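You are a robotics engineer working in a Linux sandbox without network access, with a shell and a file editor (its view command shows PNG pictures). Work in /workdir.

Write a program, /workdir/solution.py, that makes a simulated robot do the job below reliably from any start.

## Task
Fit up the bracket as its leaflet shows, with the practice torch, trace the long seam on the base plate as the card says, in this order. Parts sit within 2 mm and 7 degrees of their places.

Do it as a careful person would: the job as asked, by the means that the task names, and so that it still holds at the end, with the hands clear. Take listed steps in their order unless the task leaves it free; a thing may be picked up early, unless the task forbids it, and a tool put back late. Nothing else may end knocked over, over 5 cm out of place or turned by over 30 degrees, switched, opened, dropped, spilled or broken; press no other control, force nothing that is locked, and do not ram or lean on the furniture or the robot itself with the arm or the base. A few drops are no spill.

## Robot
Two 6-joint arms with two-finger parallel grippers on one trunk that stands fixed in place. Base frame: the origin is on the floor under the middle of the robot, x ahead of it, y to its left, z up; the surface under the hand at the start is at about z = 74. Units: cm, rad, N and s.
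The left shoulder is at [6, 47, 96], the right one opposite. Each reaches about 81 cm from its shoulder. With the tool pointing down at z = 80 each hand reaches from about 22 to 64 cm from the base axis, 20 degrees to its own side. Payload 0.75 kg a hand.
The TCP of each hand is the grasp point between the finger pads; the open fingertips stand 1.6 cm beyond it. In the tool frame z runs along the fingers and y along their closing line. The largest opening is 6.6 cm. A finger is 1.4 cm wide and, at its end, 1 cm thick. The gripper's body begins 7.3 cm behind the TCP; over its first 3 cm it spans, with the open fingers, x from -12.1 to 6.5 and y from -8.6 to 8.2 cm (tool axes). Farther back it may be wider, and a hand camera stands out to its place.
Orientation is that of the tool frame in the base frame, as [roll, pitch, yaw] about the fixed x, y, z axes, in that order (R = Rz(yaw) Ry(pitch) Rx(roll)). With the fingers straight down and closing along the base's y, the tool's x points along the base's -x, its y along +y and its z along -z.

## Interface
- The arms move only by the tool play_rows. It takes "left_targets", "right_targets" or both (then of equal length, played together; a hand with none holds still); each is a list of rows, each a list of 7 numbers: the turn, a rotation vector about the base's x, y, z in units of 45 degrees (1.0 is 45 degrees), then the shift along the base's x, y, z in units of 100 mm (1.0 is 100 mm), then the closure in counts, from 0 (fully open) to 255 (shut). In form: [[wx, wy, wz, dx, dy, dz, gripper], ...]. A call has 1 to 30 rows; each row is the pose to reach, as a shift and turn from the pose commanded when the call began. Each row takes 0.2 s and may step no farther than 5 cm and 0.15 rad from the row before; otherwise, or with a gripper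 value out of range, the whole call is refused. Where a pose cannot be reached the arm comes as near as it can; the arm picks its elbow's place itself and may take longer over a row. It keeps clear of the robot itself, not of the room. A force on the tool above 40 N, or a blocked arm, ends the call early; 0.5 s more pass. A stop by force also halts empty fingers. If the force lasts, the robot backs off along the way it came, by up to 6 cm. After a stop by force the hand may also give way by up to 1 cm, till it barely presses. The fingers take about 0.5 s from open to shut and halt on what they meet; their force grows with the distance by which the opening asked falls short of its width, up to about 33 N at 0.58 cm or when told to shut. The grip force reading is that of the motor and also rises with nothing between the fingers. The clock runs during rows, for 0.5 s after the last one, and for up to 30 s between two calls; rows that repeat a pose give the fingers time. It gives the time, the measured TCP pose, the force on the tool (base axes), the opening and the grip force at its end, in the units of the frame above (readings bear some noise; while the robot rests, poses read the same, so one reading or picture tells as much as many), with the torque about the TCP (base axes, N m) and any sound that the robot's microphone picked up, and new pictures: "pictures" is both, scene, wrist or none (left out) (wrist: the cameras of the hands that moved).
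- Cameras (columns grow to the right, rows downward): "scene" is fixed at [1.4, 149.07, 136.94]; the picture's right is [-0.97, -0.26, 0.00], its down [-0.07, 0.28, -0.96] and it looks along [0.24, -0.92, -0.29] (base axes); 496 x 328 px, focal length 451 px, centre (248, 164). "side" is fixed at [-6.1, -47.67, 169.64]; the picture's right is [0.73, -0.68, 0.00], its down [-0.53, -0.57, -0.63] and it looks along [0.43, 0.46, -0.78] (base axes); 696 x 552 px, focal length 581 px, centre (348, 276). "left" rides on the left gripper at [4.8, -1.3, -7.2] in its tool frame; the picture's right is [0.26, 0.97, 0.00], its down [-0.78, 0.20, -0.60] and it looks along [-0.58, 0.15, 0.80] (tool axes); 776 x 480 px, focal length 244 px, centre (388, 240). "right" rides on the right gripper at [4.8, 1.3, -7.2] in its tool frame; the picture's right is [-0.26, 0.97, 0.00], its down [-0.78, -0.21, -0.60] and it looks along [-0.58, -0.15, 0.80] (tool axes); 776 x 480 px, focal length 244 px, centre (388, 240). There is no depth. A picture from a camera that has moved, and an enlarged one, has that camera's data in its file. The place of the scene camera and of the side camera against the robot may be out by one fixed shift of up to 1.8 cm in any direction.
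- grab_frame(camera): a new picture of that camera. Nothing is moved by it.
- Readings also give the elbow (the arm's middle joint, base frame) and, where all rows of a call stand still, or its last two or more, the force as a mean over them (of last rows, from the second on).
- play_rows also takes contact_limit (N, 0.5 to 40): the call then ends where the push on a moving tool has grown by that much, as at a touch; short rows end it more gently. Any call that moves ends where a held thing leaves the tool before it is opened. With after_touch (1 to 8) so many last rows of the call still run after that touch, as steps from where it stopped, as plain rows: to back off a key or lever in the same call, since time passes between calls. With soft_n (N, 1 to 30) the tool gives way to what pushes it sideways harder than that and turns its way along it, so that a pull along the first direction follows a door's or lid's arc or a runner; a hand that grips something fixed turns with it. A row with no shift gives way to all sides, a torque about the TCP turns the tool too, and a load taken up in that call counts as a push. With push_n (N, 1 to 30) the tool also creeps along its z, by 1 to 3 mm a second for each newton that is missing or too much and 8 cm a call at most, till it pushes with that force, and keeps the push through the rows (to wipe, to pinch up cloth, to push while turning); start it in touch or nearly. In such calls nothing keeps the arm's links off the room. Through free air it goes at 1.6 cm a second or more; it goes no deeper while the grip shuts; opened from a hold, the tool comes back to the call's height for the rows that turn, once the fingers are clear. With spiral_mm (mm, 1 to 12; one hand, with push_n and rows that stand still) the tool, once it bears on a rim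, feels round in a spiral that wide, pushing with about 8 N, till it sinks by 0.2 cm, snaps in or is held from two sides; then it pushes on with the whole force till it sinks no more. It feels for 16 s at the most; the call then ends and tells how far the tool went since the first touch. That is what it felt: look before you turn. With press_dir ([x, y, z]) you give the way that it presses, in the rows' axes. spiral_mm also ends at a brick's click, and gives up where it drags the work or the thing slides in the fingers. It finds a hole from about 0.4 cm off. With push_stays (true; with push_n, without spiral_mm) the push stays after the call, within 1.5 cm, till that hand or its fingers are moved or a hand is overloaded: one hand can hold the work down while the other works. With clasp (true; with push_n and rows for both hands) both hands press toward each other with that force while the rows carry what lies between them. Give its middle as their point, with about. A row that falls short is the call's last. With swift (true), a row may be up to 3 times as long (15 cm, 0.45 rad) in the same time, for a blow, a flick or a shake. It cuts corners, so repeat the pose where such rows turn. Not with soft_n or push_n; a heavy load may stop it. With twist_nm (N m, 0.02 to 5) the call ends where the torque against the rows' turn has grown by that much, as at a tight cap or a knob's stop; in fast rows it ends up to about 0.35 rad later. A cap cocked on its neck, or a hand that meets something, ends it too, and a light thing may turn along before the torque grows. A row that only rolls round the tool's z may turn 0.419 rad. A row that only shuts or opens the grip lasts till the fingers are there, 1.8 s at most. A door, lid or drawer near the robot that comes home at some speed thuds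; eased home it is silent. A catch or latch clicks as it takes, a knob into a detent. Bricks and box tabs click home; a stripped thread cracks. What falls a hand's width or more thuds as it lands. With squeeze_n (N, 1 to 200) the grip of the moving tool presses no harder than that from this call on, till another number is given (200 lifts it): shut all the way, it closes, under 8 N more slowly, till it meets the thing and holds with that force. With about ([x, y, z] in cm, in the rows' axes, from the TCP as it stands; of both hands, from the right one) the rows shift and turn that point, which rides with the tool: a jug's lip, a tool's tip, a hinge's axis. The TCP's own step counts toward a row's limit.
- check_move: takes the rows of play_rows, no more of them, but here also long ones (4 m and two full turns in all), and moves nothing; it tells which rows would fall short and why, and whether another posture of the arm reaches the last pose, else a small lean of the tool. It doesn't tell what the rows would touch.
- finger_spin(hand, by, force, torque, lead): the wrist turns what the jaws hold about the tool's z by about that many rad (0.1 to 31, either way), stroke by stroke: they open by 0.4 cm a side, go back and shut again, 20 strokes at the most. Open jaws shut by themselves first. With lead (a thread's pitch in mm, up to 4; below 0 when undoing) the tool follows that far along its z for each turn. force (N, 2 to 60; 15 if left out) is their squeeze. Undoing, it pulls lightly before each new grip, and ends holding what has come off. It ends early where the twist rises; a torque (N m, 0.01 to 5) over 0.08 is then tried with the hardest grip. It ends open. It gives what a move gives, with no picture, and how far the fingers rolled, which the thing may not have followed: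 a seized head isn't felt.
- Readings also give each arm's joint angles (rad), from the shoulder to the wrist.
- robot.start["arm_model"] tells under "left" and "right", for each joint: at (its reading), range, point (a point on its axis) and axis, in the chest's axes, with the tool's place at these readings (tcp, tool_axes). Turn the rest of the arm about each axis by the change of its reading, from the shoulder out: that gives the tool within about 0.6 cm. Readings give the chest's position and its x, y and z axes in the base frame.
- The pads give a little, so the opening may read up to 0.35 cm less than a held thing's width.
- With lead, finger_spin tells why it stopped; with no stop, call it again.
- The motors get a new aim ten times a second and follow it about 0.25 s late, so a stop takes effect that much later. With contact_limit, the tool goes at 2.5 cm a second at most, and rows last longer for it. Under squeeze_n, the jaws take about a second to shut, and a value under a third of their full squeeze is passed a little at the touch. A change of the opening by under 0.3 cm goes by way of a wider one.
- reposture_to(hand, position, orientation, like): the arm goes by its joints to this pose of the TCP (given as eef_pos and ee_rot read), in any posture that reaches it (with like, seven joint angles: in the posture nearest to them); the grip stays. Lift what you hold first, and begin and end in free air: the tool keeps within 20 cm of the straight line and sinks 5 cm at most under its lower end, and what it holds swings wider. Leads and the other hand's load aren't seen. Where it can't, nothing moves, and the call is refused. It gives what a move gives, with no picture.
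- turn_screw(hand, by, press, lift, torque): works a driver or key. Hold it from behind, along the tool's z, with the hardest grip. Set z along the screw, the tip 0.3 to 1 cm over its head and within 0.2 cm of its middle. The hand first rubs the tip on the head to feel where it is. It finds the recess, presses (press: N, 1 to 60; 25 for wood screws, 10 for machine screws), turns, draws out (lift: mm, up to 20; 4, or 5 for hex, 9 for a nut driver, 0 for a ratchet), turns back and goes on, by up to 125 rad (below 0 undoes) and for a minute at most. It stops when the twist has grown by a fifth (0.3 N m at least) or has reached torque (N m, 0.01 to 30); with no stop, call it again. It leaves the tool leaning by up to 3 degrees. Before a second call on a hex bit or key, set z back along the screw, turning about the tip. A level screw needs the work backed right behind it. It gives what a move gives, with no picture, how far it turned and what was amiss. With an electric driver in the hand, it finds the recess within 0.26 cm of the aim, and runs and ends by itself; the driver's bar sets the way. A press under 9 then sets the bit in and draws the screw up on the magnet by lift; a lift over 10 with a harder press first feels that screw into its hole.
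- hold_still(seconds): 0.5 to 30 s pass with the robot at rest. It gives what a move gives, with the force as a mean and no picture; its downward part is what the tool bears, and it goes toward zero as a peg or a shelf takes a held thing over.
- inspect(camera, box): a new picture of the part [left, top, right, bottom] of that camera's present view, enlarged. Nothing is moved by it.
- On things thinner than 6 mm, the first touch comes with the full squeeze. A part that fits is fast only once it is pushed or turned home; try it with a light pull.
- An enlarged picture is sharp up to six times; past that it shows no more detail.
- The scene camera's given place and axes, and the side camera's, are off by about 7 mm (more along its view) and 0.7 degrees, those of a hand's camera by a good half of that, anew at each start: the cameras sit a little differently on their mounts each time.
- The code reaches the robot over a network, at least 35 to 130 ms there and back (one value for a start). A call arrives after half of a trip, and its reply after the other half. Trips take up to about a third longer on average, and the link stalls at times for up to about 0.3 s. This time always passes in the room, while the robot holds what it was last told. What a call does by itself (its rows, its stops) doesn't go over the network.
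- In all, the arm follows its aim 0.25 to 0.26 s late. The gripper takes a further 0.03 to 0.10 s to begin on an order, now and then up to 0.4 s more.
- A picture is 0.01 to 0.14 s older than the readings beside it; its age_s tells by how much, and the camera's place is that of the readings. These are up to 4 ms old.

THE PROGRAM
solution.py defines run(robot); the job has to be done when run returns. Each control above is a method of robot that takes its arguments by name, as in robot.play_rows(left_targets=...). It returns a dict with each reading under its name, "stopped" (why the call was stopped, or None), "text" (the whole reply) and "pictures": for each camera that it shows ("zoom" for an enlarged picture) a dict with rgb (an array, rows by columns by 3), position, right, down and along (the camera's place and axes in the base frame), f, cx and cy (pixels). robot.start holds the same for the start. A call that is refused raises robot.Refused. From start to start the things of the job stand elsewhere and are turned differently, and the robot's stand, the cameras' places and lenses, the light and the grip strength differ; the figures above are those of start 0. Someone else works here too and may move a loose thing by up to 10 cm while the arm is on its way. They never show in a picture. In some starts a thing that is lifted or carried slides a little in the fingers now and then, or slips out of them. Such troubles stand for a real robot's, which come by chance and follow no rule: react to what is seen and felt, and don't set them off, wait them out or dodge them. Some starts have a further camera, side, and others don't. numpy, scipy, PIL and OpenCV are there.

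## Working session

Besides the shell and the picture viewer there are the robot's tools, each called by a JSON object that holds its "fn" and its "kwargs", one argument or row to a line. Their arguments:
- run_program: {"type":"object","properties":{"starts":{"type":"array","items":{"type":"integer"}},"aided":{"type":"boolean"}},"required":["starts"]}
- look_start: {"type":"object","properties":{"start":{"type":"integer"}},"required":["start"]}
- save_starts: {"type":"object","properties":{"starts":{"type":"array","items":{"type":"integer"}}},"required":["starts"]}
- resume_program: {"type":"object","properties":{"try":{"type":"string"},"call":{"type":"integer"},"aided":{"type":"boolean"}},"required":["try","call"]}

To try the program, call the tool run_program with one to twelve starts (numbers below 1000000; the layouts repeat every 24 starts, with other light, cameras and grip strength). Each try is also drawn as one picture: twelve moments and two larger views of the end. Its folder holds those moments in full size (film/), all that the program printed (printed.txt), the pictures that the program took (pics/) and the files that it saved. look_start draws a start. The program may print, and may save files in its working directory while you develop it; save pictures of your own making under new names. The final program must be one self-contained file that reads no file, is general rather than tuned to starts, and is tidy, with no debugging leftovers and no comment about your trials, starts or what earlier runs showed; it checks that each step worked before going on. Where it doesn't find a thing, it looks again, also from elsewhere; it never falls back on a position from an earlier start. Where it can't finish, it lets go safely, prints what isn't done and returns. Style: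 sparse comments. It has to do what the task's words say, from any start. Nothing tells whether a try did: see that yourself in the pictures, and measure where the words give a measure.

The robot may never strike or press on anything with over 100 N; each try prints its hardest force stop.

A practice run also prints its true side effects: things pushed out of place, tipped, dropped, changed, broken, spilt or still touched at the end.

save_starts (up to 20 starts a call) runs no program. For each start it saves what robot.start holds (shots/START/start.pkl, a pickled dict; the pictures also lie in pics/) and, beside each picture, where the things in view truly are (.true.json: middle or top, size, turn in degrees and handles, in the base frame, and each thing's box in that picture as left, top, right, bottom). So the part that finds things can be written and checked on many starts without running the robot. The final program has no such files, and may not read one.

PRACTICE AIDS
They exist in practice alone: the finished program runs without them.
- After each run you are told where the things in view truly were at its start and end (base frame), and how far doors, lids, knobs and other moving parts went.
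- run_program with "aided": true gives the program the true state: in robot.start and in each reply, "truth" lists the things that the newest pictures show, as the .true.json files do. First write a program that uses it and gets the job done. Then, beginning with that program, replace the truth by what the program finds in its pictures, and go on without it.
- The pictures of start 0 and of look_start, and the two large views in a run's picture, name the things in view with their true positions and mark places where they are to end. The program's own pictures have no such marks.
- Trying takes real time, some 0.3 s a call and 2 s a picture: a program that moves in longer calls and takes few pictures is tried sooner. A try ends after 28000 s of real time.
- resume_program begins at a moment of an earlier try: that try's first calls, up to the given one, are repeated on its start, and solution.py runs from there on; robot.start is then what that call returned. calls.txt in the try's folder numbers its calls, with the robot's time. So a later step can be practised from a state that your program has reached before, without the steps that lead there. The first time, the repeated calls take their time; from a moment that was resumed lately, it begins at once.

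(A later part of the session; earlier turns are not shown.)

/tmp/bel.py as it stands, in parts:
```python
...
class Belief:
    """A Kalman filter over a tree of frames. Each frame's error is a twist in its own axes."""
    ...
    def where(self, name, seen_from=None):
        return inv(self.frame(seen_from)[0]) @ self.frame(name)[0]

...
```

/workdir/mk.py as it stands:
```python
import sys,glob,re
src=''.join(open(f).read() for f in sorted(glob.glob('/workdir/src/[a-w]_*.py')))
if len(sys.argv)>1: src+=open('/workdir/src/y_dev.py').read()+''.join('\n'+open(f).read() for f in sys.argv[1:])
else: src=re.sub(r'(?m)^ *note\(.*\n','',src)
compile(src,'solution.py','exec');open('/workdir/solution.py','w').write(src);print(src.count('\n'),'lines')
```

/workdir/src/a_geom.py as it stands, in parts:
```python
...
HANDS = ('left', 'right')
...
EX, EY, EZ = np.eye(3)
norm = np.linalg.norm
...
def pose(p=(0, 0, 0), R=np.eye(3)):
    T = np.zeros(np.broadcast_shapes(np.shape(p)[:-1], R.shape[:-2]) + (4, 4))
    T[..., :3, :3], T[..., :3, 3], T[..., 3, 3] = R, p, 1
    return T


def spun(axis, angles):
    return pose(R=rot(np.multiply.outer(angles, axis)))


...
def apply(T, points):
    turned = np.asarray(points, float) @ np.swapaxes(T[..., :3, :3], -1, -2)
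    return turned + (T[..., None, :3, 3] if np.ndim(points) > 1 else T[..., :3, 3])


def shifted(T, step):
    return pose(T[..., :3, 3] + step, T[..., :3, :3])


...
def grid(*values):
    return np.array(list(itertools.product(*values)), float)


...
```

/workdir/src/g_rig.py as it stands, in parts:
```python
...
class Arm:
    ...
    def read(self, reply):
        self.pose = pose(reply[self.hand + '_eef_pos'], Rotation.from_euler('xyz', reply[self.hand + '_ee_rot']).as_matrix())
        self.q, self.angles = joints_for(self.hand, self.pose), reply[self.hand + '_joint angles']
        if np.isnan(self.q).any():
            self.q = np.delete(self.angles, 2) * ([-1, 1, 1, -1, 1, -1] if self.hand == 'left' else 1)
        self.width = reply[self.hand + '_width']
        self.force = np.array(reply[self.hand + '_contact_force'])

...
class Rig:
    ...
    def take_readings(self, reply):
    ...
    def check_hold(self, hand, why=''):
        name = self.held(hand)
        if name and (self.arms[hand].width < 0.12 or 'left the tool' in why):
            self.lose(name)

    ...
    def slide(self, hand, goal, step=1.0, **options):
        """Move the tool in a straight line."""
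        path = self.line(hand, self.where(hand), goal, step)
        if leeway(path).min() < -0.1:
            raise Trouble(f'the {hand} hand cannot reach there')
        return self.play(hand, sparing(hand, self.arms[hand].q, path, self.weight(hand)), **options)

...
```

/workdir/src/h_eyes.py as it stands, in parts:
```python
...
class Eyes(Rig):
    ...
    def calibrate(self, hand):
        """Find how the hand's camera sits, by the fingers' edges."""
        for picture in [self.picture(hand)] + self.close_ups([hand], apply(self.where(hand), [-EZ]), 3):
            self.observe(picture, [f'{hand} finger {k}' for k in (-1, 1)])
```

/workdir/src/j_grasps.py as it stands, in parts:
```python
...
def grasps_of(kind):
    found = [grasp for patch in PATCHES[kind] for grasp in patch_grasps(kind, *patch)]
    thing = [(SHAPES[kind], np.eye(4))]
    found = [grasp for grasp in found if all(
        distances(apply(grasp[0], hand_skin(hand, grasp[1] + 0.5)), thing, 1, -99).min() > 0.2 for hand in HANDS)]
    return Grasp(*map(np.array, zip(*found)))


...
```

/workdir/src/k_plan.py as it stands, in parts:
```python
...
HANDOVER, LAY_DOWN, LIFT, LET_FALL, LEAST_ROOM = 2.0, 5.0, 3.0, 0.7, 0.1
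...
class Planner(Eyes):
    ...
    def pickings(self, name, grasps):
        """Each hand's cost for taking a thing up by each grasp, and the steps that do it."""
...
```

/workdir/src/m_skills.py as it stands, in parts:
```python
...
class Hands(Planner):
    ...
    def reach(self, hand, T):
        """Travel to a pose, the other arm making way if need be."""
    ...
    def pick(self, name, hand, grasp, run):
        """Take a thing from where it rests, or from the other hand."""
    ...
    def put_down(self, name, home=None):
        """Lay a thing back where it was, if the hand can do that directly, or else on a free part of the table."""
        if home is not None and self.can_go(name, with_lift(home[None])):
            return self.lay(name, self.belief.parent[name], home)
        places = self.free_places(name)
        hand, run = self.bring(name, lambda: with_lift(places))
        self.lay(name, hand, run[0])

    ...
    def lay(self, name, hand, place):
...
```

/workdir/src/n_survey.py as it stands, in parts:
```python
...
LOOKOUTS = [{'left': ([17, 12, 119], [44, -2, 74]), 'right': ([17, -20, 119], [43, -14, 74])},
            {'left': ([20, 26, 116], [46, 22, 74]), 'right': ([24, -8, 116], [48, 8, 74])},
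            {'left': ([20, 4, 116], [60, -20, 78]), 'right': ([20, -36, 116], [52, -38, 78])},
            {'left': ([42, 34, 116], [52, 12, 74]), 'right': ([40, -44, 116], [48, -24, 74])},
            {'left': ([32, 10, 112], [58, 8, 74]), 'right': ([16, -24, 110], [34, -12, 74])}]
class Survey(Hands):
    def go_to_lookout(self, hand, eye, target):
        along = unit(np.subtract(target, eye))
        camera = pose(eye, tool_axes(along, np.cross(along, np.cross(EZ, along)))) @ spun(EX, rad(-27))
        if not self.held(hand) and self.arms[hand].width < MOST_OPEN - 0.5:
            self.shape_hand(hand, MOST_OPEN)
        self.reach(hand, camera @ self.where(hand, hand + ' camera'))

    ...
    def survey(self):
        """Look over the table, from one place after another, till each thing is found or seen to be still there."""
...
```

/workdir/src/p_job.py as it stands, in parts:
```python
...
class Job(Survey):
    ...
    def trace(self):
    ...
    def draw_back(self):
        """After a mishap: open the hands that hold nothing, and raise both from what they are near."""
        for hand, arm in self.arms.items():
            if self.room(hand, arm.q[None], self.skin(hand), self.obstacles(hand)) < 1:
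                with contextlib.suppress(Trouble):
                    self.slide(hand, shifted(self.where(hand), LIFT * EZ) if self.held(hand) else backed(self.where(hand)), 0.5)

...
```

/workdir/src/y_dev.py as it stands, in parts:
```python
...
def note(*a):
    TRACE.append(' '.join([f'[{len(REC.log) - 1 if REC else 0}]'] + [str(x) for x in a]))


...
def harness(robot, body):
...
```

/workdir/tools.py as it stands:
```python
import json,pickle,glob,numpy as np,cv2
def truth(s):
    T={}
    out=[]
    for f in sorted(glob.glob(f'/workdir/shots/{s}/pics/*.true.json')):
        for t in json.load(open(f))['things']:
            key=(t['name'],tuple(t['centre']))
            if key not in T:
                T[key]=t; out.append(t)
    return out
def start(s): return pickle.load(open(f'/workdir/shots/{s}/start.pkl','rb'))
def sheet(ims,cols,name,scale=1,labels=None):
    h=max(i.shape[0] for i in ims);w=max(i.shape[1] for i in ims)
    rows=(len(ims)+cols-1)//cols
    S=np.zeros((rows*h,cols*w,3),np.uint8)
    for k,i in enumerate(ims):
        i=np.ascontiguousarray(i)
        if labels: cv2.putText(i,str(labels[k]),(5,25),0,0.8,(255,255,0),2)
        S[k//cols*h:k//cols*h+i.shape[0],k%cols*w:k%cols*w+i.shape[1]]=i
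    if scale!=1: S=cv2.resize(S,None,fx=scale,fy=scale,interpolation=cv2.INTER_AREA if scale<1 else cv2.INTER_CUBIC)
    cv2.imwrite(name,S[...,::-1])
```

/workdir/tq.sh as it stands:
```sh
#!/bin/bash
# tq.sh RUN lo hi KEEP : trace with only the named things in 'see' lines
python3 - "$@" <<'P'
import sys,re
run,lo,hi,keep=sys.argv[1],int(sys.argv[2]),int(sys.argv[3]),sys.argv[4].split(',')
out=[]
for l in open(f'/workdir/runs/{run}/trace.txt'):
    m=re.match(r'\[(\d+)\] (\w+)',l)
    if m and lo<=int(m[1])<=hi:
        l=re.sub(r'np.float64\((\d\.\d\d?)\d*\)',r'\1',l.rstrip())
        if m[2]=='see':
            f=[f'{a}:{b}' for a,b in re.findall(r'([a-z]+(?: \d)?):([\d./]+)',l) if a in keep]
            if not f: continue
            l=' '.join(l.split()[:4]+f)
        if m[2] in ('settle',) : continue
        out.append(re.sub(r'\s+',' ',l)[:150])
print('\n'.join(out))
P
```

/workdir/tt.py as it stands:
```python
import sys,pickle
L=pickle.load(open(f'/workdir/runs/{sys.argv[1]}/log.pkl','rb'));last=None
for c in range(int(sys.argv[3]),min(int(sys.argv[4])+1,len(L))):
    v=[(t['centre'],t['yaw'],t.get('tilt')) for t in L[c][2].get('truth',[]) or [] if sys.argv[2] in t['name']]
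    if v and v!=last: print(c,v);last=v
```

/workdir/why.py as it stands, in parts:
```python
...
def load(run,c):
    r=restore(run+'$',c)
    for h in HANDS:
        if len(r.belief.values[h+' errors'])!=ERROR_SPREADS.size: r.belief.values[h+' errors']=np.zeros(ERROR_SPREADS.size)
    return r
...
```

```bash
cd /workdir; for r in "434 445" "457 471" "482 497" "508 519"; do ./tq.sh 035_start115 $r web | grep -vE 'see |hunt|travel left|grip left'; python3 tt.py 035_start115 web $r; done; cat piv.py | head -40
```

```text
[434] fine [0.57 0.54 0.52 0.51 0.44 0.4 ]
[434] trial web [38.11 -2.06 74.25] [ 0. -1. -0.01] [0.76 0.68] True
[434] trial web [35.47 -7.47 74.2 ] [0. 1. 0.01] [0.73 0.63] True
[434] trial web [35.47 -7.48 74.21] [-0. -1. 0.01] [0.74 0.64] True
[434] trial web [38.11 -2.06 74.25] [-0. 1. -0.01] [0.77 0.67] True
[434] missing [] []
[434] STEP web
[434] plan web 11.5 pick left w6.0 c6.3 z[ 0.5 -0.87 0. ] p[-0.33 1.77 3. ] (2.8s)
[439] slide left miss [ 0.1 0.03 -0.02] F[-0.9 2.1 0.2]
[441] slide left miss [-0.08 0.02 0.05] F[-0.2 0.4 -0.2]
[442] slide left miss [ 0.03 -0.07 0.17] F[ 1.9 -1.6 0. ]
[444] STOP stopped in row 4 (left hand): the held thing left the tool; the commanded pose is now the measured one
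[444] TROUBLE Lost('web')
434 [([37.1, -4.5, 74.2], 153.0, 90)]
444 [([36.8, -4.9, 74.2], 154.0, 90)]
[457] fine [0.73 0.73 0.71 0.71 0.58 0.57]
[457] trial web [35.14 -7.85 74.06] [-0. 1. 0.01] [0.78 0.65] True
[457] trial web [35.27 -7.89 74.04] [-0.02 -1. 0.01] [0.68 0.57] True
[457] trial web [37.83 -2.47 74.09] [-0.02 1. -0. ] [0.67 0.64] True
[457] trial web [36.52 -1.1 76.96] [ 0.09 -1. 0.03] [0.58 0.05] False
[457] missing [] []
[457] STEP web
[457] plan web 12.3 pick left w6.0 c6.3 z[-0.5 -0.87 0. ] p[0.33 1.77 3. ] (2.7s)
[461] slide left miss [0.09 0.03 0.21] F[-1. 0.8 0.4]
[463] slide left miss [ 0.04 -0.03 -0.12] F[ 0.8 -2.2 -1.1]
[464] slide left miss [ 0.13 -0.06 0.04] F[ 2.3 -3.5 -0.5]
[466] slide left miss [ 0.04 -0.04 0. ] F[ 1.8 -2.6 -3.8]
[469] plan web 4.2 pass right w0.5 c2.1 z[-0.5 0. -0.87] p[4.76 0. 5.14] (1.1s)
[470] STOP stopped in row 14 (left hand): the held thing left the tool; the commanded pose is now the measured one
[470] TROUBLE Lost('web')
457 [([36.8, -4.9, 74.2], 154.0, 90)]
465 [([36.8, -4.8, 74.3], 154.0, 90)]
466 [([36.8, -4.8, 77.3], 155.0, 90)]
468 [([36.8, -4.9, 77.3], 154.0, 90)]
470 [([34.7, -11.5, 74.2], 156.0, 90)]
[482] fine [0.71 0.7 0.66 0.64 0.58 0.54]
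[482] trial web [35.57 -9.06 74.05] [ 0. 1. -0.] [0.83 0.78] True
[482] trial web [ 33.18 -14.56 74.02] [-0. 1. 0.] [0.76 0.72] True
[482] trial web [35.57 -9.06 74.05] [-0. -1. -0.] [0.82 0.79] True
[482] trial web [ 33.18 -14.57 74.03] [ 0. -1. 0.] [0.76 0.72] True
[482] missing [] []
[482] STEP web
[482] plan web 13.2 pick right w6.0 c4.9 z[-0. -1. 0.] p[0. 1.53 3. ] (5.3s)
[483] grip right 6.6 -> 6.58 F[ 0.4 -0.1 -0.5]
[484] travel right [ 34.25 -11.72 79.71] tilt 0 q[0.87 0.58 1.63 0.03 0.95 1.3 ]
[486] slide right miss [-0.14 -0.13 -0.06] F[-1.6 -1.2 0.3]
[489] slide right miss [-0.02 -0.03 -0.04] F[-1.5 -1.5 -0.7]
[490] slide right miss [ 0.06 0.09 -0.06] F[1.9 2.9 0.4]
[491] grip right 0.0 -> 5.96 F[2.1 3.2 0.9]
[492] slide right miss [-0.09 -0.03 -0.1 ] F[ 0.2 0.1 -4. ]
[495] plan web 7.2 pass left w0.5 c1.7 z[ 0.5 0. -0.87] p[-3.03 0. 5.15] (3.4s)
[496] STOP stopped in row 9 (right hand): the held thing left the tool; the commanded pose is now the measured one
[496] TROUBLE Lost('web')
482 [([34.7, -11.5, 74.2], 156.0, 90)]
491 [([34.7, -11.4, 74.3], 156.0, 90)]
492 [([34.6, -11.5, 77.1], 156.0, 90)]
496 [([34.8, -11.0, 74.2], 151.0, 90)]
[508] fine [0.75 0.73 0.72 0.71 0.61 0.56]
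[508] trial web [ 33.13 -14.06 73.97] [ 0.01 -1. -0. ] [0.75 0.69] True
[508] trial web [35.96 -8.77 74.02] [-0. -1. -0.] [0.82 0.73] True
[508] trial web [36.01 -8.79 73.97] [0.01 1. 0. ] [0.82 0.75] True
[508] trial web [ 33.13 -14.06 73.97] [-0.01 1. -0. ] [0.75 0.69] True
[508] missing [] []
[508] STEP web
[508] plan web 13.2 pick right w6.0 c4.9 z[-0. -1. 0.] p[0. 1.53 3. ] (6.2s)
[509] grip right 6.6 -> 6.6 F[-0.6 0.3 0. ]
[510] travel right [ 34.45 -11.24 79.98] tilt 0 q[0.87 0.59 1.61 0.03 0.96 1.39]
[512] slide right miss [0.14 0.01 0.12] F[ 0.9 0.5 -0.5]
[514] slide right miss [-0.01 -0.07 -0.13] F[-1.1 -1.7 0.1]
[516] slide right miss [ 0.04 0. -0.01] F[ 0.9 1.3 -1.1]
[517] grip right 0.0 -> 5.97 F[ 1.2 1.7 -0.2]
[518] STOP stopped in row 9 (right hand): the held thing left the tool; the commanded pose is now the measured one
[518] TROUBLE Lost('web')
508 [([34.8, -11.0, 74.2], 151.0, 90)]
517 [([34.8, -11.0, 74.3], 151.0, 90)]
518 [([35.1, -10.9, 74.2], 151.0, 90)]
from dv import *
import sys
kinds=sys.argv[1].split(',')
for d in sorted(sum((glob.glob(f'runs/{a}*') for a in sys.argv[2:]),[])):
    S=pickle.load(open(d+'/states.pkl','rb'))
    for name in kinds:
        cur=None;segs=[]
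        for c in sorted(S):
            b=S[c]['belief'];p=b['parent'].get(name)
            if p in HANDS and name in S[c]['things']:
                if cur is None or cur[0]!=p: cur=[p,[]];segs.append(cur)
                cur[1].append((c,b['local'][name],b['local'][p],S[c]['arms'][p]['width']))
            else: cur=None
        for p,v in segs:
            T0=v[0][1];G=inv(T0);w=v[0][3]
            pts=grid(np.arange(-.65,.7,.1),[0],np.arange(-3,1.6,.1));ins=distances(apply(G,pts)+0,[(SHAPES[kind_of(name)],np.eye(4))],1,-99)<=0.001
            if not ins.any(): continue
            pts=pts[ins];m=pts.mean(0);lever=norm(pts-m,axis=1).mean();com=apply(T0,CENTRE_OF_MASS[kind_of(name)])
            tq=[abs(np.cross(H[:3,:3]@(com-m),-EZ)@H[:3,1]) for c,T,H,_ in v]
            pv=[rotvec(T[:3,:3]@T0[:3,:3].T)[1] for c,T,H,_ in v];sl=[norm(apply(T@G,m)-m) for c,T,H,_ in v]
            print(d[5:],name,p,v[0][0],v[-1][0],f'w{w:.1f} n{len(pts)} lever {lever:.2f} arm {max(tq):.2f} ratio {max(tq)/lever:.1f} pivot {np.degrees(max(pv,key=abs)):.0f} slide {max(sl):.2f}')
```

```bash
cd /workdir; cat > /tmp/flat.py <<'P'
import glob,re
for d in sorted(glob.glob('/workdir/runs/0[23]*')):
    try: ls=open(d+'/trace.txt').read().splitlines()
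    except: continue
    for i,l in enumerate(ls):
        m=re.match(r'\[(\d+)\] plan (web|base|end|gusset) ([\d.]+) pick (\w+) w(6.0|5.8|5.2|3.7|5.1) c([\d.]+) z\[(.*?)\] p\[(.*?)\]',l)
        if m and float(m[6])>2.5:
            nxt=[x for x in ls[i+1:i+90] if re.match(r'\[\d+\] (plan|TROUBLE|STEP|seated)',x)][:3]
            print(d[-12:],m[1],m[2],m[4][0],m[5],m[6],re.sub(r'\s+',' ',m[7]),'|',re.sub(r'\s+',' ',m[8]),'=>',[' '.join(x.split()[1:2]+x.split()[4:5]) if 'plan' in x else ' '.join(x.split()[1:3])[:22] for x in nxt])
P
python3 /tmp/flat.py
```

```text
/021_start22 293 end r 5.2 2.6  0. 0.71 -0.71 |  0. -0.68 3.58 => ['plan finish', 'seated [']
/027_start11 346 end r 5.2 2.6  0. 0.71 -0.71 |  0. -0.68 3.58 => ['plan finish', 'seated [', 'STEP seam']
/027_start12 74 base r 5.8 3.5 -0.71 0. -0.71 | 2.97 0. 0.85 => ['plan finish', 'seated [', 'STEP pin']
s/028_start0 91 base r 5.8 3.0 -0.5 0. -0.87 | 0.75 0. 1.29 => ['plan finish', 'seated [', 'STEP pin']
s/028_start1 71 base l 5.8 2.8  0.71 0. -0.71 | -2.09 0. 0.82 => ['plan pass', 'plan finish', 'seated [']
s/028_start5 109 base r 5.8 3.2 -0. 0. -1. | 0. 0. 1.5 => ['plan finish', 'seated [-0.', 'STEP pin']
/030_start13 50 base r 5.8 2.9 -0. 0. -1. | 0. 0. 1.48 => ['plan finish', 'seated [', 'STEP pin']
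/030_start13 357 web l 6.0 5.1 0.5 0.87 0.  | -0.33 -1.77 3.  => ['plan pass', 'plan finish', 'seated [']
/030_start13 480 end r 5.2 2.6  0. 0.71 -0.71 |  0. -0.68 3.58 => ['plan finish', 'seated [', 'STEP seam']
/030_start14 49 base l 5.8 3.9  0.5 0. -0.87 | -0.93 0. 1.62 => ['plan pass', 'plan finish', 'seated [']
/030_start15 47 base r 5.8 3.3  0.26 0. -0.97 | -0.44 0. 1.66 => ['plan pass', 'plan pass', 'plan finish']
/030_start15 129 base l 5.8 3.6 0. 0. 1. | -0.9 0. -1.48 => ['plan pass', 'plan finish', 'seated [']
/030_start15 416 web l 6.0 5.1 -0.5 -0.87 0.  | 0.33 1.77 3.  => ["TROUBLE Trouble('the"]
/031_start19 117 base r 5.8 3.2 -0.26 0. -0.97 | 0.43 0. 1.61 => ['plan finish', "TROUBLE Lost('base')", 'STEP pin']
/031_start20 134 base r 5.8 3.4 -0.87 0. -0.5  | 4.07 0. 0.62 => ['plan pass', 'plan pass', 'plan finish']
/031_start23 376 end r 5.2 2.6  0. 0.71 -0.71 |  0. -0.68 3.58 => ['plan finish', 'seated [', 'STEP seam']
/032_start14 49 base l 5.8 3.0  0.5 0. -0.87 | -0.75 0. 1.29 => ['plan pass', 'plan finish', 'seated [']
/032_start15 51 base r 5.8 2.9 -0. 0. -1. | 0. 0. 1.48 => ['plan finish', 'seated [', 'STEP pin']
/032_start19 306 web r 6.0 3.7 0. 1. 0. | -0. -1.53 3.  => ['plan pass', 'plan pass', 'plan finish']
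/032_start21 91 base l 5.8 2.8  0.71 0. -0.71 | -2.09 0. 0.82 => ['plan pass', 'plan finish', 'seated [']
/032_start21 647 gusset r 3.7 3.5 0. 1. 0. |  0. -1.53 0.7  => ['plan pass', 'plan pass', 'plan finish']
s/032_start5 136 base r 5.8 4.0  0.26 0. -0.97 | -1.36 0. 1.61 => ['plan pass', 'plan pass', 'plan finish']
033_start105 50 base l 5.8 2.8  0.71 0. -0.71 | -2.09 0. 0.82 => ['plan pass', "TROUBLE Lost('base')", 'STEP base']
033_start105 83 base l 5.8 3.5  0.71 0. -0.71 | -2.97 0. 0.85 => ['plan pass', 'plan finish', 'seated [']
033_start106 320 end r 5.2 2.6  0. 0.71 -0.71 |  0. -0.68 3.58 => ['plan finish', 'seated [', 'STEP seam']
/033_start20 80 base l 5.8 2.7  0.87 0. -0.5  | -2.87 0. 0.62 => ['plan pass', 'plan finish', 'seated [']
/033_start20 326 web r 6.0 4.9 -0. -1. 0. | 0. 1.53 3.  => ['plan pass', "TROUBLE Trouble('the"]
/033_start20 567 end r 5.2 2.6  0. 0.71 -0.71 |  0. -0.68 3.58 => ['plan finish', 'seated [-0.01', 'STEP seam']
/033_start97 49 base l 5.8 3.4  0.87 0. -0.5  | -4.07 0. 0.62 => ['plan pass', "TROUBLE Lost('base')", 'STEP base']
034_start101 133 base r 5.8 5.2  0.26 0. -0.97 | -1.36 0. 1.61 => ['plan pass', 'plan pass', 'plan finish']
034_start105 50 base l 5.8 2.8  0.71 0. -0.71 | -2.09 0. 0.82 => ['plan pass', 'plan finish', 'seated [']
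034_start107 50 base l 5.8 2.8  0.71 0. -0.71 | -2.09 0. 0.82 => ['plan pass', 'plan finish', 'seated [']
034_start107 329 end r 5.2 2.6  0. 0.71 -0.71 |  0. -0.68 3.58 => ['plan finish', 'seated [', 'STEP seam']
034_start109 51 base r 5.8 4.1 -0. 0. -1. | 0. 0. 1.48 => ['plan finish', 'seated [-0.', 'STEP pin']
034_start109 310 end r 5.2 2.6  0. 0.71 -0.71 |  0. -0.68 3.58 => ['plan finish', 'seated [-0.01', 'STEP seam']
034_start110 56 base l 5.8 3.0  0.5 0. -0.87 | -0.75 0. 1.29 => ["TROUBLE Lost('base')", 'STEP base', 'plan pick']
034_start110 76 base l 5.8 5.1  0.5 0. -0.87 | -0.93 0. 1.62 => ['plan pass', 'plan finish', 'seated [']
034_start110 612 gusset r 3.7 4.7 0. 1. 0. |  0. -1.53 0.7  => ["TROUBLE Lost('gusset')", 'STEP gusset', 'plan pick']
034_start110 641 gusset r 3.7 4.7 0. 1. 0. |  0. -1.53 0.7  => ['plan pass', 'plan finish', 'seated [-0.01']
034_start111 86 base r 5.8 4.1 -0. 0. -1. | 0. 0. 1.48 => ['plan finish', 'seated [', 'STEP pin']
/034_start97 56 base l 5.8 3.0  0.87 0. -0.5  | -2.87 0. 0.62 => ['plan pass', "TROUBLE Lost('base')", 'STEP base']
035_start110 52 base l 5.8 3.0  0.5 0. -0.87 | -0.75 0. 1.29 => ['plan pass', 'plan finish', 'seated [']
035_start112 78 base l 5.8 3.0  0.87 0. -0.5  | -2.87 0. 0.62 => ['plan pass', 'plan finish', 'seated [']
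035_start115 321 web r 6.0 5.2 -0.26 0.97 0.  |  0.44 -1.66 3.  => ['plan pass', "TROUBLE Lost('web')"]
035_start115 434 web l 6.0 6.3  0.5 -0.87 0.  | -0.33 1.77 3.  => ["TROUBLE Lost('web')", 'STEP web', 'plan pick']
035_start115 457 web l 6.0 6.3 -0.5 -0.87 0.  | 0.33 1.77 3.  => ['plan pass', "TROUBLE Lost('web')", 'STEP web']
035_start115 482 web r 6.0 4.9 -0. -1. 0. | 0. 1.53 3.  => ['plan pass', "TROUBLE Lost('web')", 'STEP web']
035_start115 508 web r 6.0 4.9 -0. -1. 0. | 0. 1.53 3.  => ["TROUBLE Lost('web')"]
035_start117 77 base l 5.8 2.8  0.71 0. -0.71 | -2.09 0. 0.82 => ['plan pass', 'plan finish', 'seated [']
035_start118 357 end r 5.2 2.6  0. 0.71 -0.71 |  0. -0.68 3.58 => ['plan finish', 'seated [0.', 'STEP seam']
035_start119 365 end r 5.2 2.6  0. 0.71 -0.71 |  0. -0.68 3.58 => ["TROUBLE Lost('end')"]
035_start120 78 base r 5.8 3.0 -0.5 0. -0.87 | 0.75 0. 1.29 => ['plan finish', 'seated [', 'STEP pin']
035_start120 413 gusset l 5.2 6.1 -0.26 -0.97 0.  | 2.21 1.71 2.58 => ['plan pass', 'plan finish', 'seated [-0.']
035_start121 67 base l 5.8 3.0  0.87 0. -0.5  | -2.87 0. 0.62 => ['plan pass', 'plan finish', 'seated [']
```

```bash
cd /workdir; cat > /tmp/eng.py <<'P'
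import sys
sys.path.insert(0,'/workdir')
from dv import *
for run,name,cs in [('035_start115','web',[333,334,335,337,464,465,466,469,490,491,492,495,516,517]),('032_start19','web',range(316,330)),('030_start13','web',range(366,382)),('034_start109','base',range(60,80)),('034_start111','base',range(94,110))]:
    S=pickle.load(open(f'/workdir/runs/{run}/states.pkl','rb'));L=pickle.load(open(f'/workdir/runs/{run}/log.pkl','rb'))
    last=None
    for c in cs:
        if c not in S: continue
        b=Belief();b.__dict__.update(S[c]['belief'])
        h=min(HANDS,key=lambda h:norm((b.where(h)-b.where(name))[:3,3]))
        T=b.where(name,h)
        if name=='web': pts=apply(T,grid(np.arange(-7,7,.05),(-.25,.25),(0,6)))
        else: pts=apply(T,grid(np.arange(-11,11,.05),(-2.9,2.9),(-.3,.3)))
        pts=pts[abs(pts[:,0]-0.1)<0.7]
        if not len(pts): continue
        tips=apply(b.where(h),grid((-.7,.9),(-3,3),[1.6]))
        s=f"{h[0]} {b.parent[name]} first edge z: {pts[pts[:,1]<0,2].min():.2f} {pts[pts[:,1]>0,2].min():.2f} tipz {tips[:,2].min():.2f} w {S[c]['arms'][h]['width']} gf {L[c][2].get(h+'_grasp_force')} t {L[c][2].get('clock')}"
        print(run,c,s)
P
python3 /tmp/eng.py
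```

```text
035_start115 337 r right first edge z: 1.14 1.10 tipz 77.01 w 5.97 gf None t None
035_start115 469 l left first edge z: 1.19 1.18 tipz 76.92 w 5.94 gf None t None
035_start115 495 r right first edge z: 1.10 1.10 tipz 76.77 w 5.96 gf None t None
032_start19 320 r right first edge z: 1.11 1.11 tipz 77.01 w 5.95 gf None t None
032_start19 322 r right first edge z: 1.17 1.14 tipz 77.03 w 5.95 gf None t None
032_start19 325 r right first edge z: 1.17 1.14 tipz 88.50 w 5.95 gf 32.2 t 826.4Traceback (most recent call last):
  File "/tmp/eng.py", line 5, in <module>
    S=pickle.load(open(f'/workdir/runs/{run}/states.pkl','rb'));L=pickle.load(open(f'/workdir/runs/{run}/log.pkl','rb'))
                                                                              ~~~~^^^^^^^^^^^^^^^^^^^^^^^^^^^^^^^^^^^^^
FileNotFoundError: [Errno 2] No such file or directory: '/workdir/runs/030_start13/log.pkl'
```

```bash
cd /workdir; python3 piv.py base,web,end,gusset,torch 035_start115 035_start119 035_start120 035_start114 032_start19 | cut -c1-120; cat runs/035_start115/printed.txt | head; ls runs/035_start115 | head -20
```

```text
032_start19 base right 79 102 w5.8 n88 lever 0.41 arm 0.12 ratio 0.3 pivot 0 slide 0.06
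032_start19 web left 161 173 w0.5 n252 lever 0.71 arm 2.46 ratio 3.5 pivot -1 slide 0.16
032_start19 web right 183 191 w6.0 n15 lever 0.22 arm 1.17 ratio 5.3 pivot -0 slide 0.03
032_start19 web right 320 333 w6.0 n56 lever 0.37 arm 0.08 ratio 0.2 pivot -0 slide 0.07
032_start19 web left 343 355 w0.5 n362 lever 0.79 arm 3.45 ratio 4.4 pivot -0 slide 0.02
032_start19 web right 366 386 w0.5 n363 lever 0.79 arm 1.30 ratio 1.6 pivot -1 slide 0.18
032_start19 end left 463 476 w0.4 n253 lever 0.62 arm 2.59 ratio 4.2 pivot 4 slide 0.13
032_start19 end right 488 514 w0.4 n253 lever 0.61 arm 1.86 ratio 3.0 pivot -8 slide 0.61
032_start19 gusset left 405 416 w0.4 n267 lever 0.64 arm 2.34 ratio 3.7 pivot 0 slide 0.03
032_start19 gusset right 425 446 w0.4 n215 lever 0.56 arm 1.02 ratio 1.8 pivot -2 slide 0.29
032_start19 torch right 533 572 w3.6 n410 lever 0.86 arm 0.04 ratio 0.0 pivot 41 slide 1.30
035_start114 base left 57 81 w5.8 n111 lever 0.50 arm 0.28 ratio 0.6 pivot 0 slide 0.02
035_start114 web left 183 201 w0.5 n365 lever 0.80 arm 4.75 ratio 6.0 pivot -0 slide 0.12
035_start114 end left 262 275 w0.5 n259 lever 0.63 arm 2.03 ratio 3.2 pivot -2 slide 0.12
035_start114 end right 285 296 w0.5 n390 lever 0.86 arm 2.00 ratio 2.3 pivot 1 slide 0.14
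035_start114 end left 310 328 w0.4 n276 lever 0.65 arm 1.65 ratio 2.5 pivot 3 slide 0.94
035_start114 gusset left 219 242 w0.4 n241 lever 0.62 arm 0.75 ratio 1.2 pivot 1 slide 0.10
035_start114 torch right 349 489 w3.0 n490 lever 0.99 arm 0.32 ratio 0.3 pivot -133 slide 3.50
035_start114 torch right 568 617 w3.0 n491 lever 0.99 arm 0.25 ratio 0.3 pivot -1 slide 0.74
035_start115 base right 103 129 w5.8 n88 lever 0.42 arm 0.17 ratio 0.4 pivot -0 slide 0.07
035_start115 web left 192 204 w0.5 n329 lever 0.76 arm 2.88 ratio 3.8 pivot 0 slide 0.13
035_start115 web right 213 221 w6.0 n71 lever 0.40 arm 0.07 ratio 0.2 pivot 0 slide 0.03
035_start115 web right 336 337 w6.0 n35 lever 0.33 arm 0.32 ratio 1.0 pivot -0 slide 0.04
035_start115 web left 467 469 w5.9 n7 lever 0.12 arm 0.13 ratio 1.1 pivot 0 slide 0.31
035_start115 web right 493 495 w6.0 n70 lever 0.39 arm 0.01 ratio 0.0 pivot -0 slide 0.05
035_start119 base left 71 80 w5.8 n121 lever 0.53 arm 1.21 ratio 2.3 pivot -0 slide 0.01
035_start119 base right 90 110 w5.8 n114 lever 0.53 arm 2.02 ratio 3.8 pivot 0 slide 0.01
035_start119 web left 259 268 w0.5 n301 lever 0.72 arm 0.31 ratio 0.4 pivot -1 slide 0.26
035_start119 web right 277 299 w0.5 n349 lever 0.77 arm 2.88 ratio 3.7 pivot -0 slide 0.08
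035_start119 gusset left 318 329 w0.4 n286 lever 0.68 arm 1.11 ratio 1.6 pivot -0 slide 0.07
035_start119 gusset right 339 358 w0.4 n193 lever 0.53 arm 1.06 ratio 2.0 pivot -1 slide 0.08
035_start120 base right 92 118 w5.8 n75 lever 0.39 arm 0.27 ratio 0.7 pivot -0 slide 0.03
035_start120 web left 256 265 w0.5 n338 lever 0.76 arm 0.38 ratio 0.5 pivot -2 slide 0.42
035_start120 web right 274 299 w0.5 n301 lever 0.72 arm 4.78 ratio 6.6 pivot 7 slide 0.09
035_start120 end right 489 510 w5.1 n80 lever 0.43 arm 0.00 ratio 0.0 pivot -38 slide 2.09
035_start120 gusset left 318 318 w0.4 n300 lever 0.69 arm 0.86 ratio 1.3 pivot 0 slide 0.00
035_start120 gusset left 425 433 w5.1 n19 lever 0.20 arm 1.12 ratio 5.5 pivot -1 slide 0.05
035_start120 gusset right 441 468 w0.4 n296 lever 0.68 arm 0.30 ratio 0.4 pivot -0 slide 0.03
035_start120 torch right 61 68 w3.6 n258 lever 0.63 arm 0.25 ratio 0.4 pivot -0 slide 0.03
035_start120 torch right 530 591 w3.6 n315 lever 0.74 arm 0.81 ratio 1.1 pivot 0 slide 0.20
Stopped: web
Not done: web, gusset, end, seam
calls.txt
film
film.png
log.pkl
o0005_left.jpg
o0009_right.jpg
o0016_left.jpg
o0016_right.jpg
o0016_scene.jpg
o0018_left.jpg
o0018_right.jpg
o0020_left.jpg
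o0020_right.jpg
o0022_left.jpg
o0022_right.jpg
o0024_left.jpg
o0024_right.jpg
o0026_left.jpg
o0026_right.jpg
o0033_left.jpg
```

```bash
cd /workdir; python3 - <<'P'
from dv import *
np.set_printoptions(precision=3,suppress=True,linewidth=200)
L=pickle.load(open('runs/035_start115/log.pkl','rb'))
for c,h in [(c,'right') for c in (102,103,104,209,210,211,332,333,334,335,338,489,490,491,492,496,515,516,517,518)]+[(c,'left') for c in (442,443,444,464,465,466,470)]:
    n,kw,rep=L[c]
    if n=='play_rows':
        rows=np.array(list(kw.values())[0])
        print(c,h[0],len(rows),rows[-1],rep[h+'_eef_pos'],rep[h+'_width'],rep[h+'_grasp_force'],rep[h+'_contact_force'],rep['clock'])
P
cat ex/e7.py; cat src/y_dev.py | head -135
```

```text
102 r 9 [  0.02   -0.018   0.003   0.029   0.03    0.378 255.   ] [39.51, -17.54, 79.01] 5.77 24.4 [1.5, 1.8, -6.6] 230.9
209 r 4 [  0.006   0.012   0.004  -0.008  -0.018  -0.042 255.   ] [38.44, -6.16, 93.34] 5.97 24.9 [-0.4, -0.8, -2.0] 494.9
210 r 4 [  0   0   0   0   0   0 175] [38.45, -6.18, 93.38] 5.97 23.7 [0.1, -0.1, -2.7] 496.5
211 r 9 [ -0.001   0.001  -0.     -0.346   0.031   0.194 175.   ] [38.46, -6.18, 93.42] 5.97 24.3 [-0.8, -0.1, -2.9] 498.9
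332 r 4 [-0.     0.001  0.001 -0.001 -0.004 -0.004  0.   ] [34.38, -12.75, 76.03] 6.38 0.2 [0.7, 1.2, -0.6] 825.3
333 r 4 [ 0.001 -0.001 -0.002 -0.002  0.003 -0.01   0.   ] [34.33, -12.75, 75.89] 6.38 0.1 [-0.1, -1.4, -1.0] 826.7
334 r 10 [  0   0   0   0   0   0 255] [34.35, -12.74, 75.91] 5.97 24.7 [-0.1, -0.8, -0.1] 829.7
335 r 9 [  0.008  -0.006   0.004   0.005   0.009   0.342 255.   ] [34.29, -12.72, 78.98] 5.97 25.2 [0.1, 0.9, -4.1] 832.1
338 r 22 [  0.23   -0.93    1.238  -0.064   0.909   1.301 255.   ] [34.3, -3.68, 91.98] 0.0 20.0 [-0.8, -2.6, -0.2] 841.2
489 r 6 [-0.005  0.007  0.002  0.002  0.003 -0.097  0.   ] [34.65, -12.29, 75.91] 6.58 0.1 [-1.5, -1.5, -0.7] 1154.8
490 r 4 [ 0.001 -0.     0.    -0.001 -0.002 -0.011  0.   ] [34.71, -12.21, 75.76] 6.58 0.0 [1.9, 2.9, 0.4] 1156.2
491 r 11 [  0   0   0   0   0   0 255] [34.71, -12.22, 75.76] 5.96 24.7 [2.1, 3.2, 0.9] 1159.0
492 r 9 [  0.015  -0.011   0.002   0.01    0.016   0.341 255.   ] [34.6, -12.24, 78.65] 5.96 25.1 [0.2, 0.1, -4.0] 1161.4
496 r 13 [  0.297   0.546  -0.839   0.35    0.309   0.639 255.   ] [36.11, -10.8, 81.47] 0.0 19.8 [2.3, 1.6, -0.1] 1168.1
515 r 4 [-0.003  0.003 -0.     0.     0.003  0.005  0.   ] [34.82, -11.77, 75.94] 6.6 0.0 [-0.6, -0.4, -0.1] 1204.7
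516 r 5 [ 0.001 -0.     0.    -0.     0.002 -0.012  0.   ] [34.86, -11.77, 75.81] 6.6 0.1 [0.9, 1.3, -1.1] 1206.3
517 r 11 [  0   0   0   0   0   0 255] [34.85, -11.79, 75.82] 5.97 24.8 [1.2, 1.7, -0.2] 1209.1
518 r 9 [  0.011  -0.009   0.003   0.008   0.01    0.345 255.   ] [35.1, -11.6, 79.46] 0.01 19.5 [0.0, 0.9, 0.5] 1212.2
442 l 6 [ 0.    -0.001 -0.    -0.004  0.001 -0.018  0.   ] [36.87, -4.05, 76.06] 6.62 0.3 [1.9, -1.6, 0.0] 1069.2
443 l 11 [  0   0   0   0   0   0 255] [36.86, -4.02, 76.05] 5.96 25.2 [1.6, -3.0, 0.4] 1072.2
444 l 9 [ -0.024  -0.011  -0.002   0.009  -0.024   0.391 255.   ] [36.96, -4.32, 78.35] 0.0 19.9 [-0.4, 1.5, 1.7] 1073.5
464 l 4 [ 0.001  0.003  0.004  0.003 -0.002 -0.006  0.   ] [36.83, -4.49, 75.98] 6.59 0.1 [2.3, -3.5, -0.5] 1108.2
465 l 11 [  0   0   0   0   0   0 255] [36.76, -4.42, 75.95] 5.94 24.6 [-0.6, 1.2, 0.3] 1111.4
466 l 9 [ -0.018  -0.008  -0.004   0.01   -0.018   0.381 255.   ] [36.78, -4.48, 78.93] 5.94 24.7 [1.8, -2.6, -3.8] 1113.8
470 l 18 [ -0.949   0.261   0.004   0.216  -0.445   1.831 255.   ] [36.73, -8.51, 88.01] 0.01 19.7 [-2.0, 4.4, -0.9] 1119.3
_init=Job.__init__
def init(self,robot):
    _init(self,robot)
    if robot.start['left_eef_pos'][1]>40: self.lenses.pop('side',0)
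Job.__init__=init
_run=run
def run(robot): harness(robot,_run)


# ================================================================ DEV ONLY
import pickle, time, traceback, sys
np.set_printoptions(precision=2, suppress=True, linewidth=200)


class Recorder:
    def __init__(self, robot):
        self.robot, self.start, self.Refused, self.log = robot, robot.start, robot.Refused, [('start', {}, self.slim(robot.start))]
        self.truth = robot.start.get('truth')
        self.last = robot.start

    def slim(self, r):
        r = dict(r)
        r['pictures'] = {k: {**v, 'rgb': cv2.imencode('.jpg', v['rgb'], [cv2.IMWRITE_JPEG_QUALITY, 97, cv2.IMWRITE_JPEG_SAMPLING_FACTOR, cv2.IMWRITE_JPEG_SAMPLING_FACTOR_444])[1]} for k, v in (r.get('pictures') or {}).items()}
        return r

    def __getattr__(self, name):
        def call(**kw):
            r = getattr(self.robot, name)(**kw)
            self.log.append((name, kw, self.slim(r)))
            if r.get('truth'): self.truth = r['truth']
            if 'clock' in r and 'left_eef_pos' in r: self.last = r
            for k in r.get('text', '').split('\n'):
                if any(w in k for w in ('click', 'thud', 'sound', 'hear', 'crack')): note('SOUND', k)
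            if r.get('stopped'): note('STOP', r['stopped'][:150])
            return r
        return call


REC = None
TRACE = []
def note(*a):
    TRACE.append(' '.join([f'[{len(REC.log) - 1 if REC else 0}]'] + [str(x) for x in a]))


def overlay(rig, picture, names, found):
    im = picture.rgb.copy()
    im = (255 * (im / 255) ** 0.7).astype('u1')
    screens = rig.screens(picture.camera)
    for n in names:
        shape = FINGERS[int(n.split()[-1])][0] if 'finger' in n else shape_of(n)
        T = rig.where(n, picture.camera + ' camera')
        m = edges_in_view(picture, shape, T, [b for k, b in screens if k != n], 400)
        col = (0, 255, 0) if found.get(n, 0) >= 0.5 else (255, 0, 255)
        for u in picture.pixels(apply(T, m[:, :3])): cv2.circle(im, tuple(int(round(a * 16)) for a in u), 12, col, -1, cv2.LINE_AA, 4)
    cv2.putText(im, f'{len(REC.log) - 1} {picture.camera} ' + ' '.join(f'{k}:{v:.2f}' for k, v in found.items()), (4, 16), 0, 0.5, (255, 255, 0), 1, cv2.LINE_AA)
    cv2.imwrite(f'o{len(REC.log) - 1:04d}_{picture.camera}.jpg', im[..., ::-1])


_observe = Eyes.observe
def observe(self, picture, names, *a, **k):
    before = {n: self.where(n, picture.camera + ' camera') for n in names}
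    found = _observe(self, picture, names, *a, **k)
    if sys._getframe(2).f_code.co_name == 'hunt': return found
    note('see', picture.camera, f'x{picture.f / self.lenses[picture.camera].f:.1f}', ' '.join(
        f"{n}:{v:.2f}/{gap(before[n], self.where(n, picture.camera + ' camera'))[0]:.2f}" for n, v in found.items()))
    overlay(self, picture, names, found)
    return found
Eyes.observe = observe


def harness(robot, body):
    global REC
    REC = Recorder(robot)
    t = time.process_time()
    try:
        body(REC)
    except Exception:
        note(traceback.format_exc()); print(traceback.format_exc()[-150:])
    note('cpu', round(time.process_time() - t))
    open('trace.txt', 'w').write('\n'.join(TRACE) + '\n')
    pickle.dump(REC.log, open('log.pkl', 'wb'))
    pickle.dump(STATES, open('states.pkl', 'wb'))


JIGS = [(51,-17),(55,-20),(53,-9),(46,-3),(51,-22),(53,-16),(51.5,-19.2),(52,-13),(50,-16),(57,-17),(51.9,-19),(49,-19),(54,-21),(51,-19),(57,-4),(50,-9),(57,-24),(47,-15),(56,6),(52,-13),(58,-21),(47,-18),(51.5,-19),(52,-20)]


def traced(cls, name, describe):
    inner = getattr(cls, name)
    def outer(self, *a, **k):
        t = time.process_time()
        result = inner(self, *a, **k)
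        note(name, describe(self, result, *a, **k), f'({time.process_time() - t:.1f}s)' if time.process_time() - t > 1 else '')
        return result
    setattr(cls, name, outer)


def tilt_of(T): return round(np.degrees(np.arccos(-T[2, 2])))
traced(Planner, 'plan', lambda s, r, n, *a: f'{n} {r[1]:.1f} {r[0].action} {r[0].hand} w{r[0].grasp.width:.1f} c{r[0].grasp.cost:.1f} z{r[0].grasp.pose[:3, 2]} p{r[0].grasp.pose[:3, 3]}')
traced(Rig, 'travel', lambda s, r, h, q: f'{h} {s.where(h)[:3, 3]} tilt {tilt_of(s.where(h))} q{q}')
traced(Eyes, 'hunt', lambda s, r, f, st, p, n, *b: f'{f} {n} {r and np.array(r)} {s.belief.local[f][:3, 2]}')
traced(Rig, 'settle', lambda s, r, h, *a, **k: f'{h} left {r:.3f}')
traced(Rig, 'grip', lambda s, r, h, o, **k: f'{h} {o:.1f} -> {r} F{s.arms[h].force}')
traced(Rig, 'slide', lambda s, r, h, T, *a, **k: f'{h} miss {s.where(h)[:3, 3] - T[:3, 3]} F{s.arms[h].force} ')
traced(Hands, 'watch', lambda s, r, h, p, *a, **k: f"{h} dist {norm(s.where(h + ' camera')[:3, 3] - p.mean(0)):.0f}")


_play = Rig.play
def play(self, hand, path, *a, **k):
    q, b = self.arms[hand].q, self.arms[hand].bias
    r = _play(self, hand, path, *a, **k)
    if 0: note('  play', hand, 'want', ((path[-1] - q) * 1e3).round(1), 'got', ((self.arms[hand].q - q) * 1e3).round(1), 'bias', (b * 1e3).round(1))
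    return r
Rig.play = play
def resumed(robot, run, call):
    import glob
    d = glob.glob(f'/workdir/runs/{run}')[0]; L = pickle.load(open(d + '/log.pkl', 'rb')); S = pickle.load(open(d + '/states.pkl', 'rb'))
    robot.start = dict(L[0][2]); robot.start['pictures'] = {k: {**v, 'rgb': cv2.imdecode(v['rgb'], 1)} for k, v in robot.start['pictures'].items()}
    robot.log[:] = L[:call + 1]
    r = Job(robot); s = S[call]
    r.belief.__dict__.update(s['belief']); r.belief.P = r.belief.P.astype(float); r.things = s['things']
    for h in HANDS: r.arms[h].__dict__.update(s['arms'][h])
    r.__dict__.update(s.get('rest', {}))
    r.placed = {n: Seat(*v) for n, v in r.placed.items()}
    return r


STATES = {}
_take = Rig.take_readings
def snapshot(rig):
    import copy
    STATES[len(REC.log) - 1] = copy.deepcopy(dict(belief={**rig.belief.__dict__, 'P': rig.belief.P.astype('f4')}, arms={h: a.__dict__ for h, a in rig.arms.items()}, things=rig.things, rest={k: {n: tuple(s) for n, s in v.items()} if k == 'placed' else v for k, v in rig.__dict__.items() if k not in ('robot', 'belief', 'arms', 'where', 'lenses', 'things', 'rng')}))
def snapped(cls, name):
    inner = getattr(cls, name)
    def outer(self, *a, **k):
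        snapshot(self)
        return inner(self, *a, **k)
    setattr(cls, name, outer)
snapped(Planner, 'plan'); snapped(Rig, 'route'); snapped(Eyes, 'observe')
```

```bash
cd /workdir; cat > ex/e10.py <<'P'
def body(robot):
    job = Job(robot)
    for hand in HANDS:
        job.go_to_lookout(hand, *LOOKOUTS[0][hand])
        job.calibrate(hand)
    job.survey()
    job.put_down('web')
    mode = {}
    _td, _grip = Job.touch_down, Job.grip
    def td(self, hand, name):
        _td(self, hand, name)
        if mode['press']:
            z = self.where(hand)[2, 3]
            self.slide(hand, shifted(self.where(hand), -0.1 * EZ), 0.1, push=mode['press'])
            note('X pressed', round(self.where(hand)[2, 3] - z, 2), self.arms[hand].force)
    def grip(self, hand, opening, **k):
        return _grip(self, hand, opening, squeeze_n=mode['squeeze'] if opening == 0 else 200)
    Job.touch_down, Job.grip = td, grip
    def state(tag, hand):
        r = robot.grab_frame(camera=hand)
        t = [x['centre'] for x in r.get('truth', []) if 'web' in x['name']]
        note('X', tag, t, (np.array(t[0]) - job.arms[hand].pose[:3, 3]) if t else '', job.arms[hand].width, robot.last[hand + '_grasp_force'])
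    for press, squeeze in [(0, 200), (6, 200), (0, 11), (6, 11), (0, 200), (6, 200), (0, 11), (6, 11)]:
        mode.update(press=press, squeeze=squeeze)
        note('X MODE', press, squeeze)
        try:
            cost, steps = job.pickings('web', grasps_of('web'))
            step = steps[np.unravel_index(cost.argmin(), cost.shape)]
            hand, home = step.hand, job.where('web')
            note('X grasp', hand, cost.min(), step.grasp.pose[:3, 2], step.grasp.pose[:3, 3])
            job.pick('web', hand, step.grasp, step.run)
            state('lifted', hand)
            for k in range(3):
                job.take_readings(robot.hold_still(seconds=6))
                job.check_hold(hand)
                state('held', hand)
            T = job.where(hand)
            job.reach(hand, shifted(T, [0, 0, 6]) @ spun(EY, 0.6))
            state('tilted', hand)
            job.reach(hand, T)
            state('back', hand)
            job.lay('web', hand, shifted(home, LET_FALL * EZ))
        except Trouble as t:
            note('X TROUBLE', repr(t))
            job.draw_back()
            job.survey()


def run(robot): harness(robot, body)
P
python3 mk.py ex/e10.py
```

```text
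2663 lines
```

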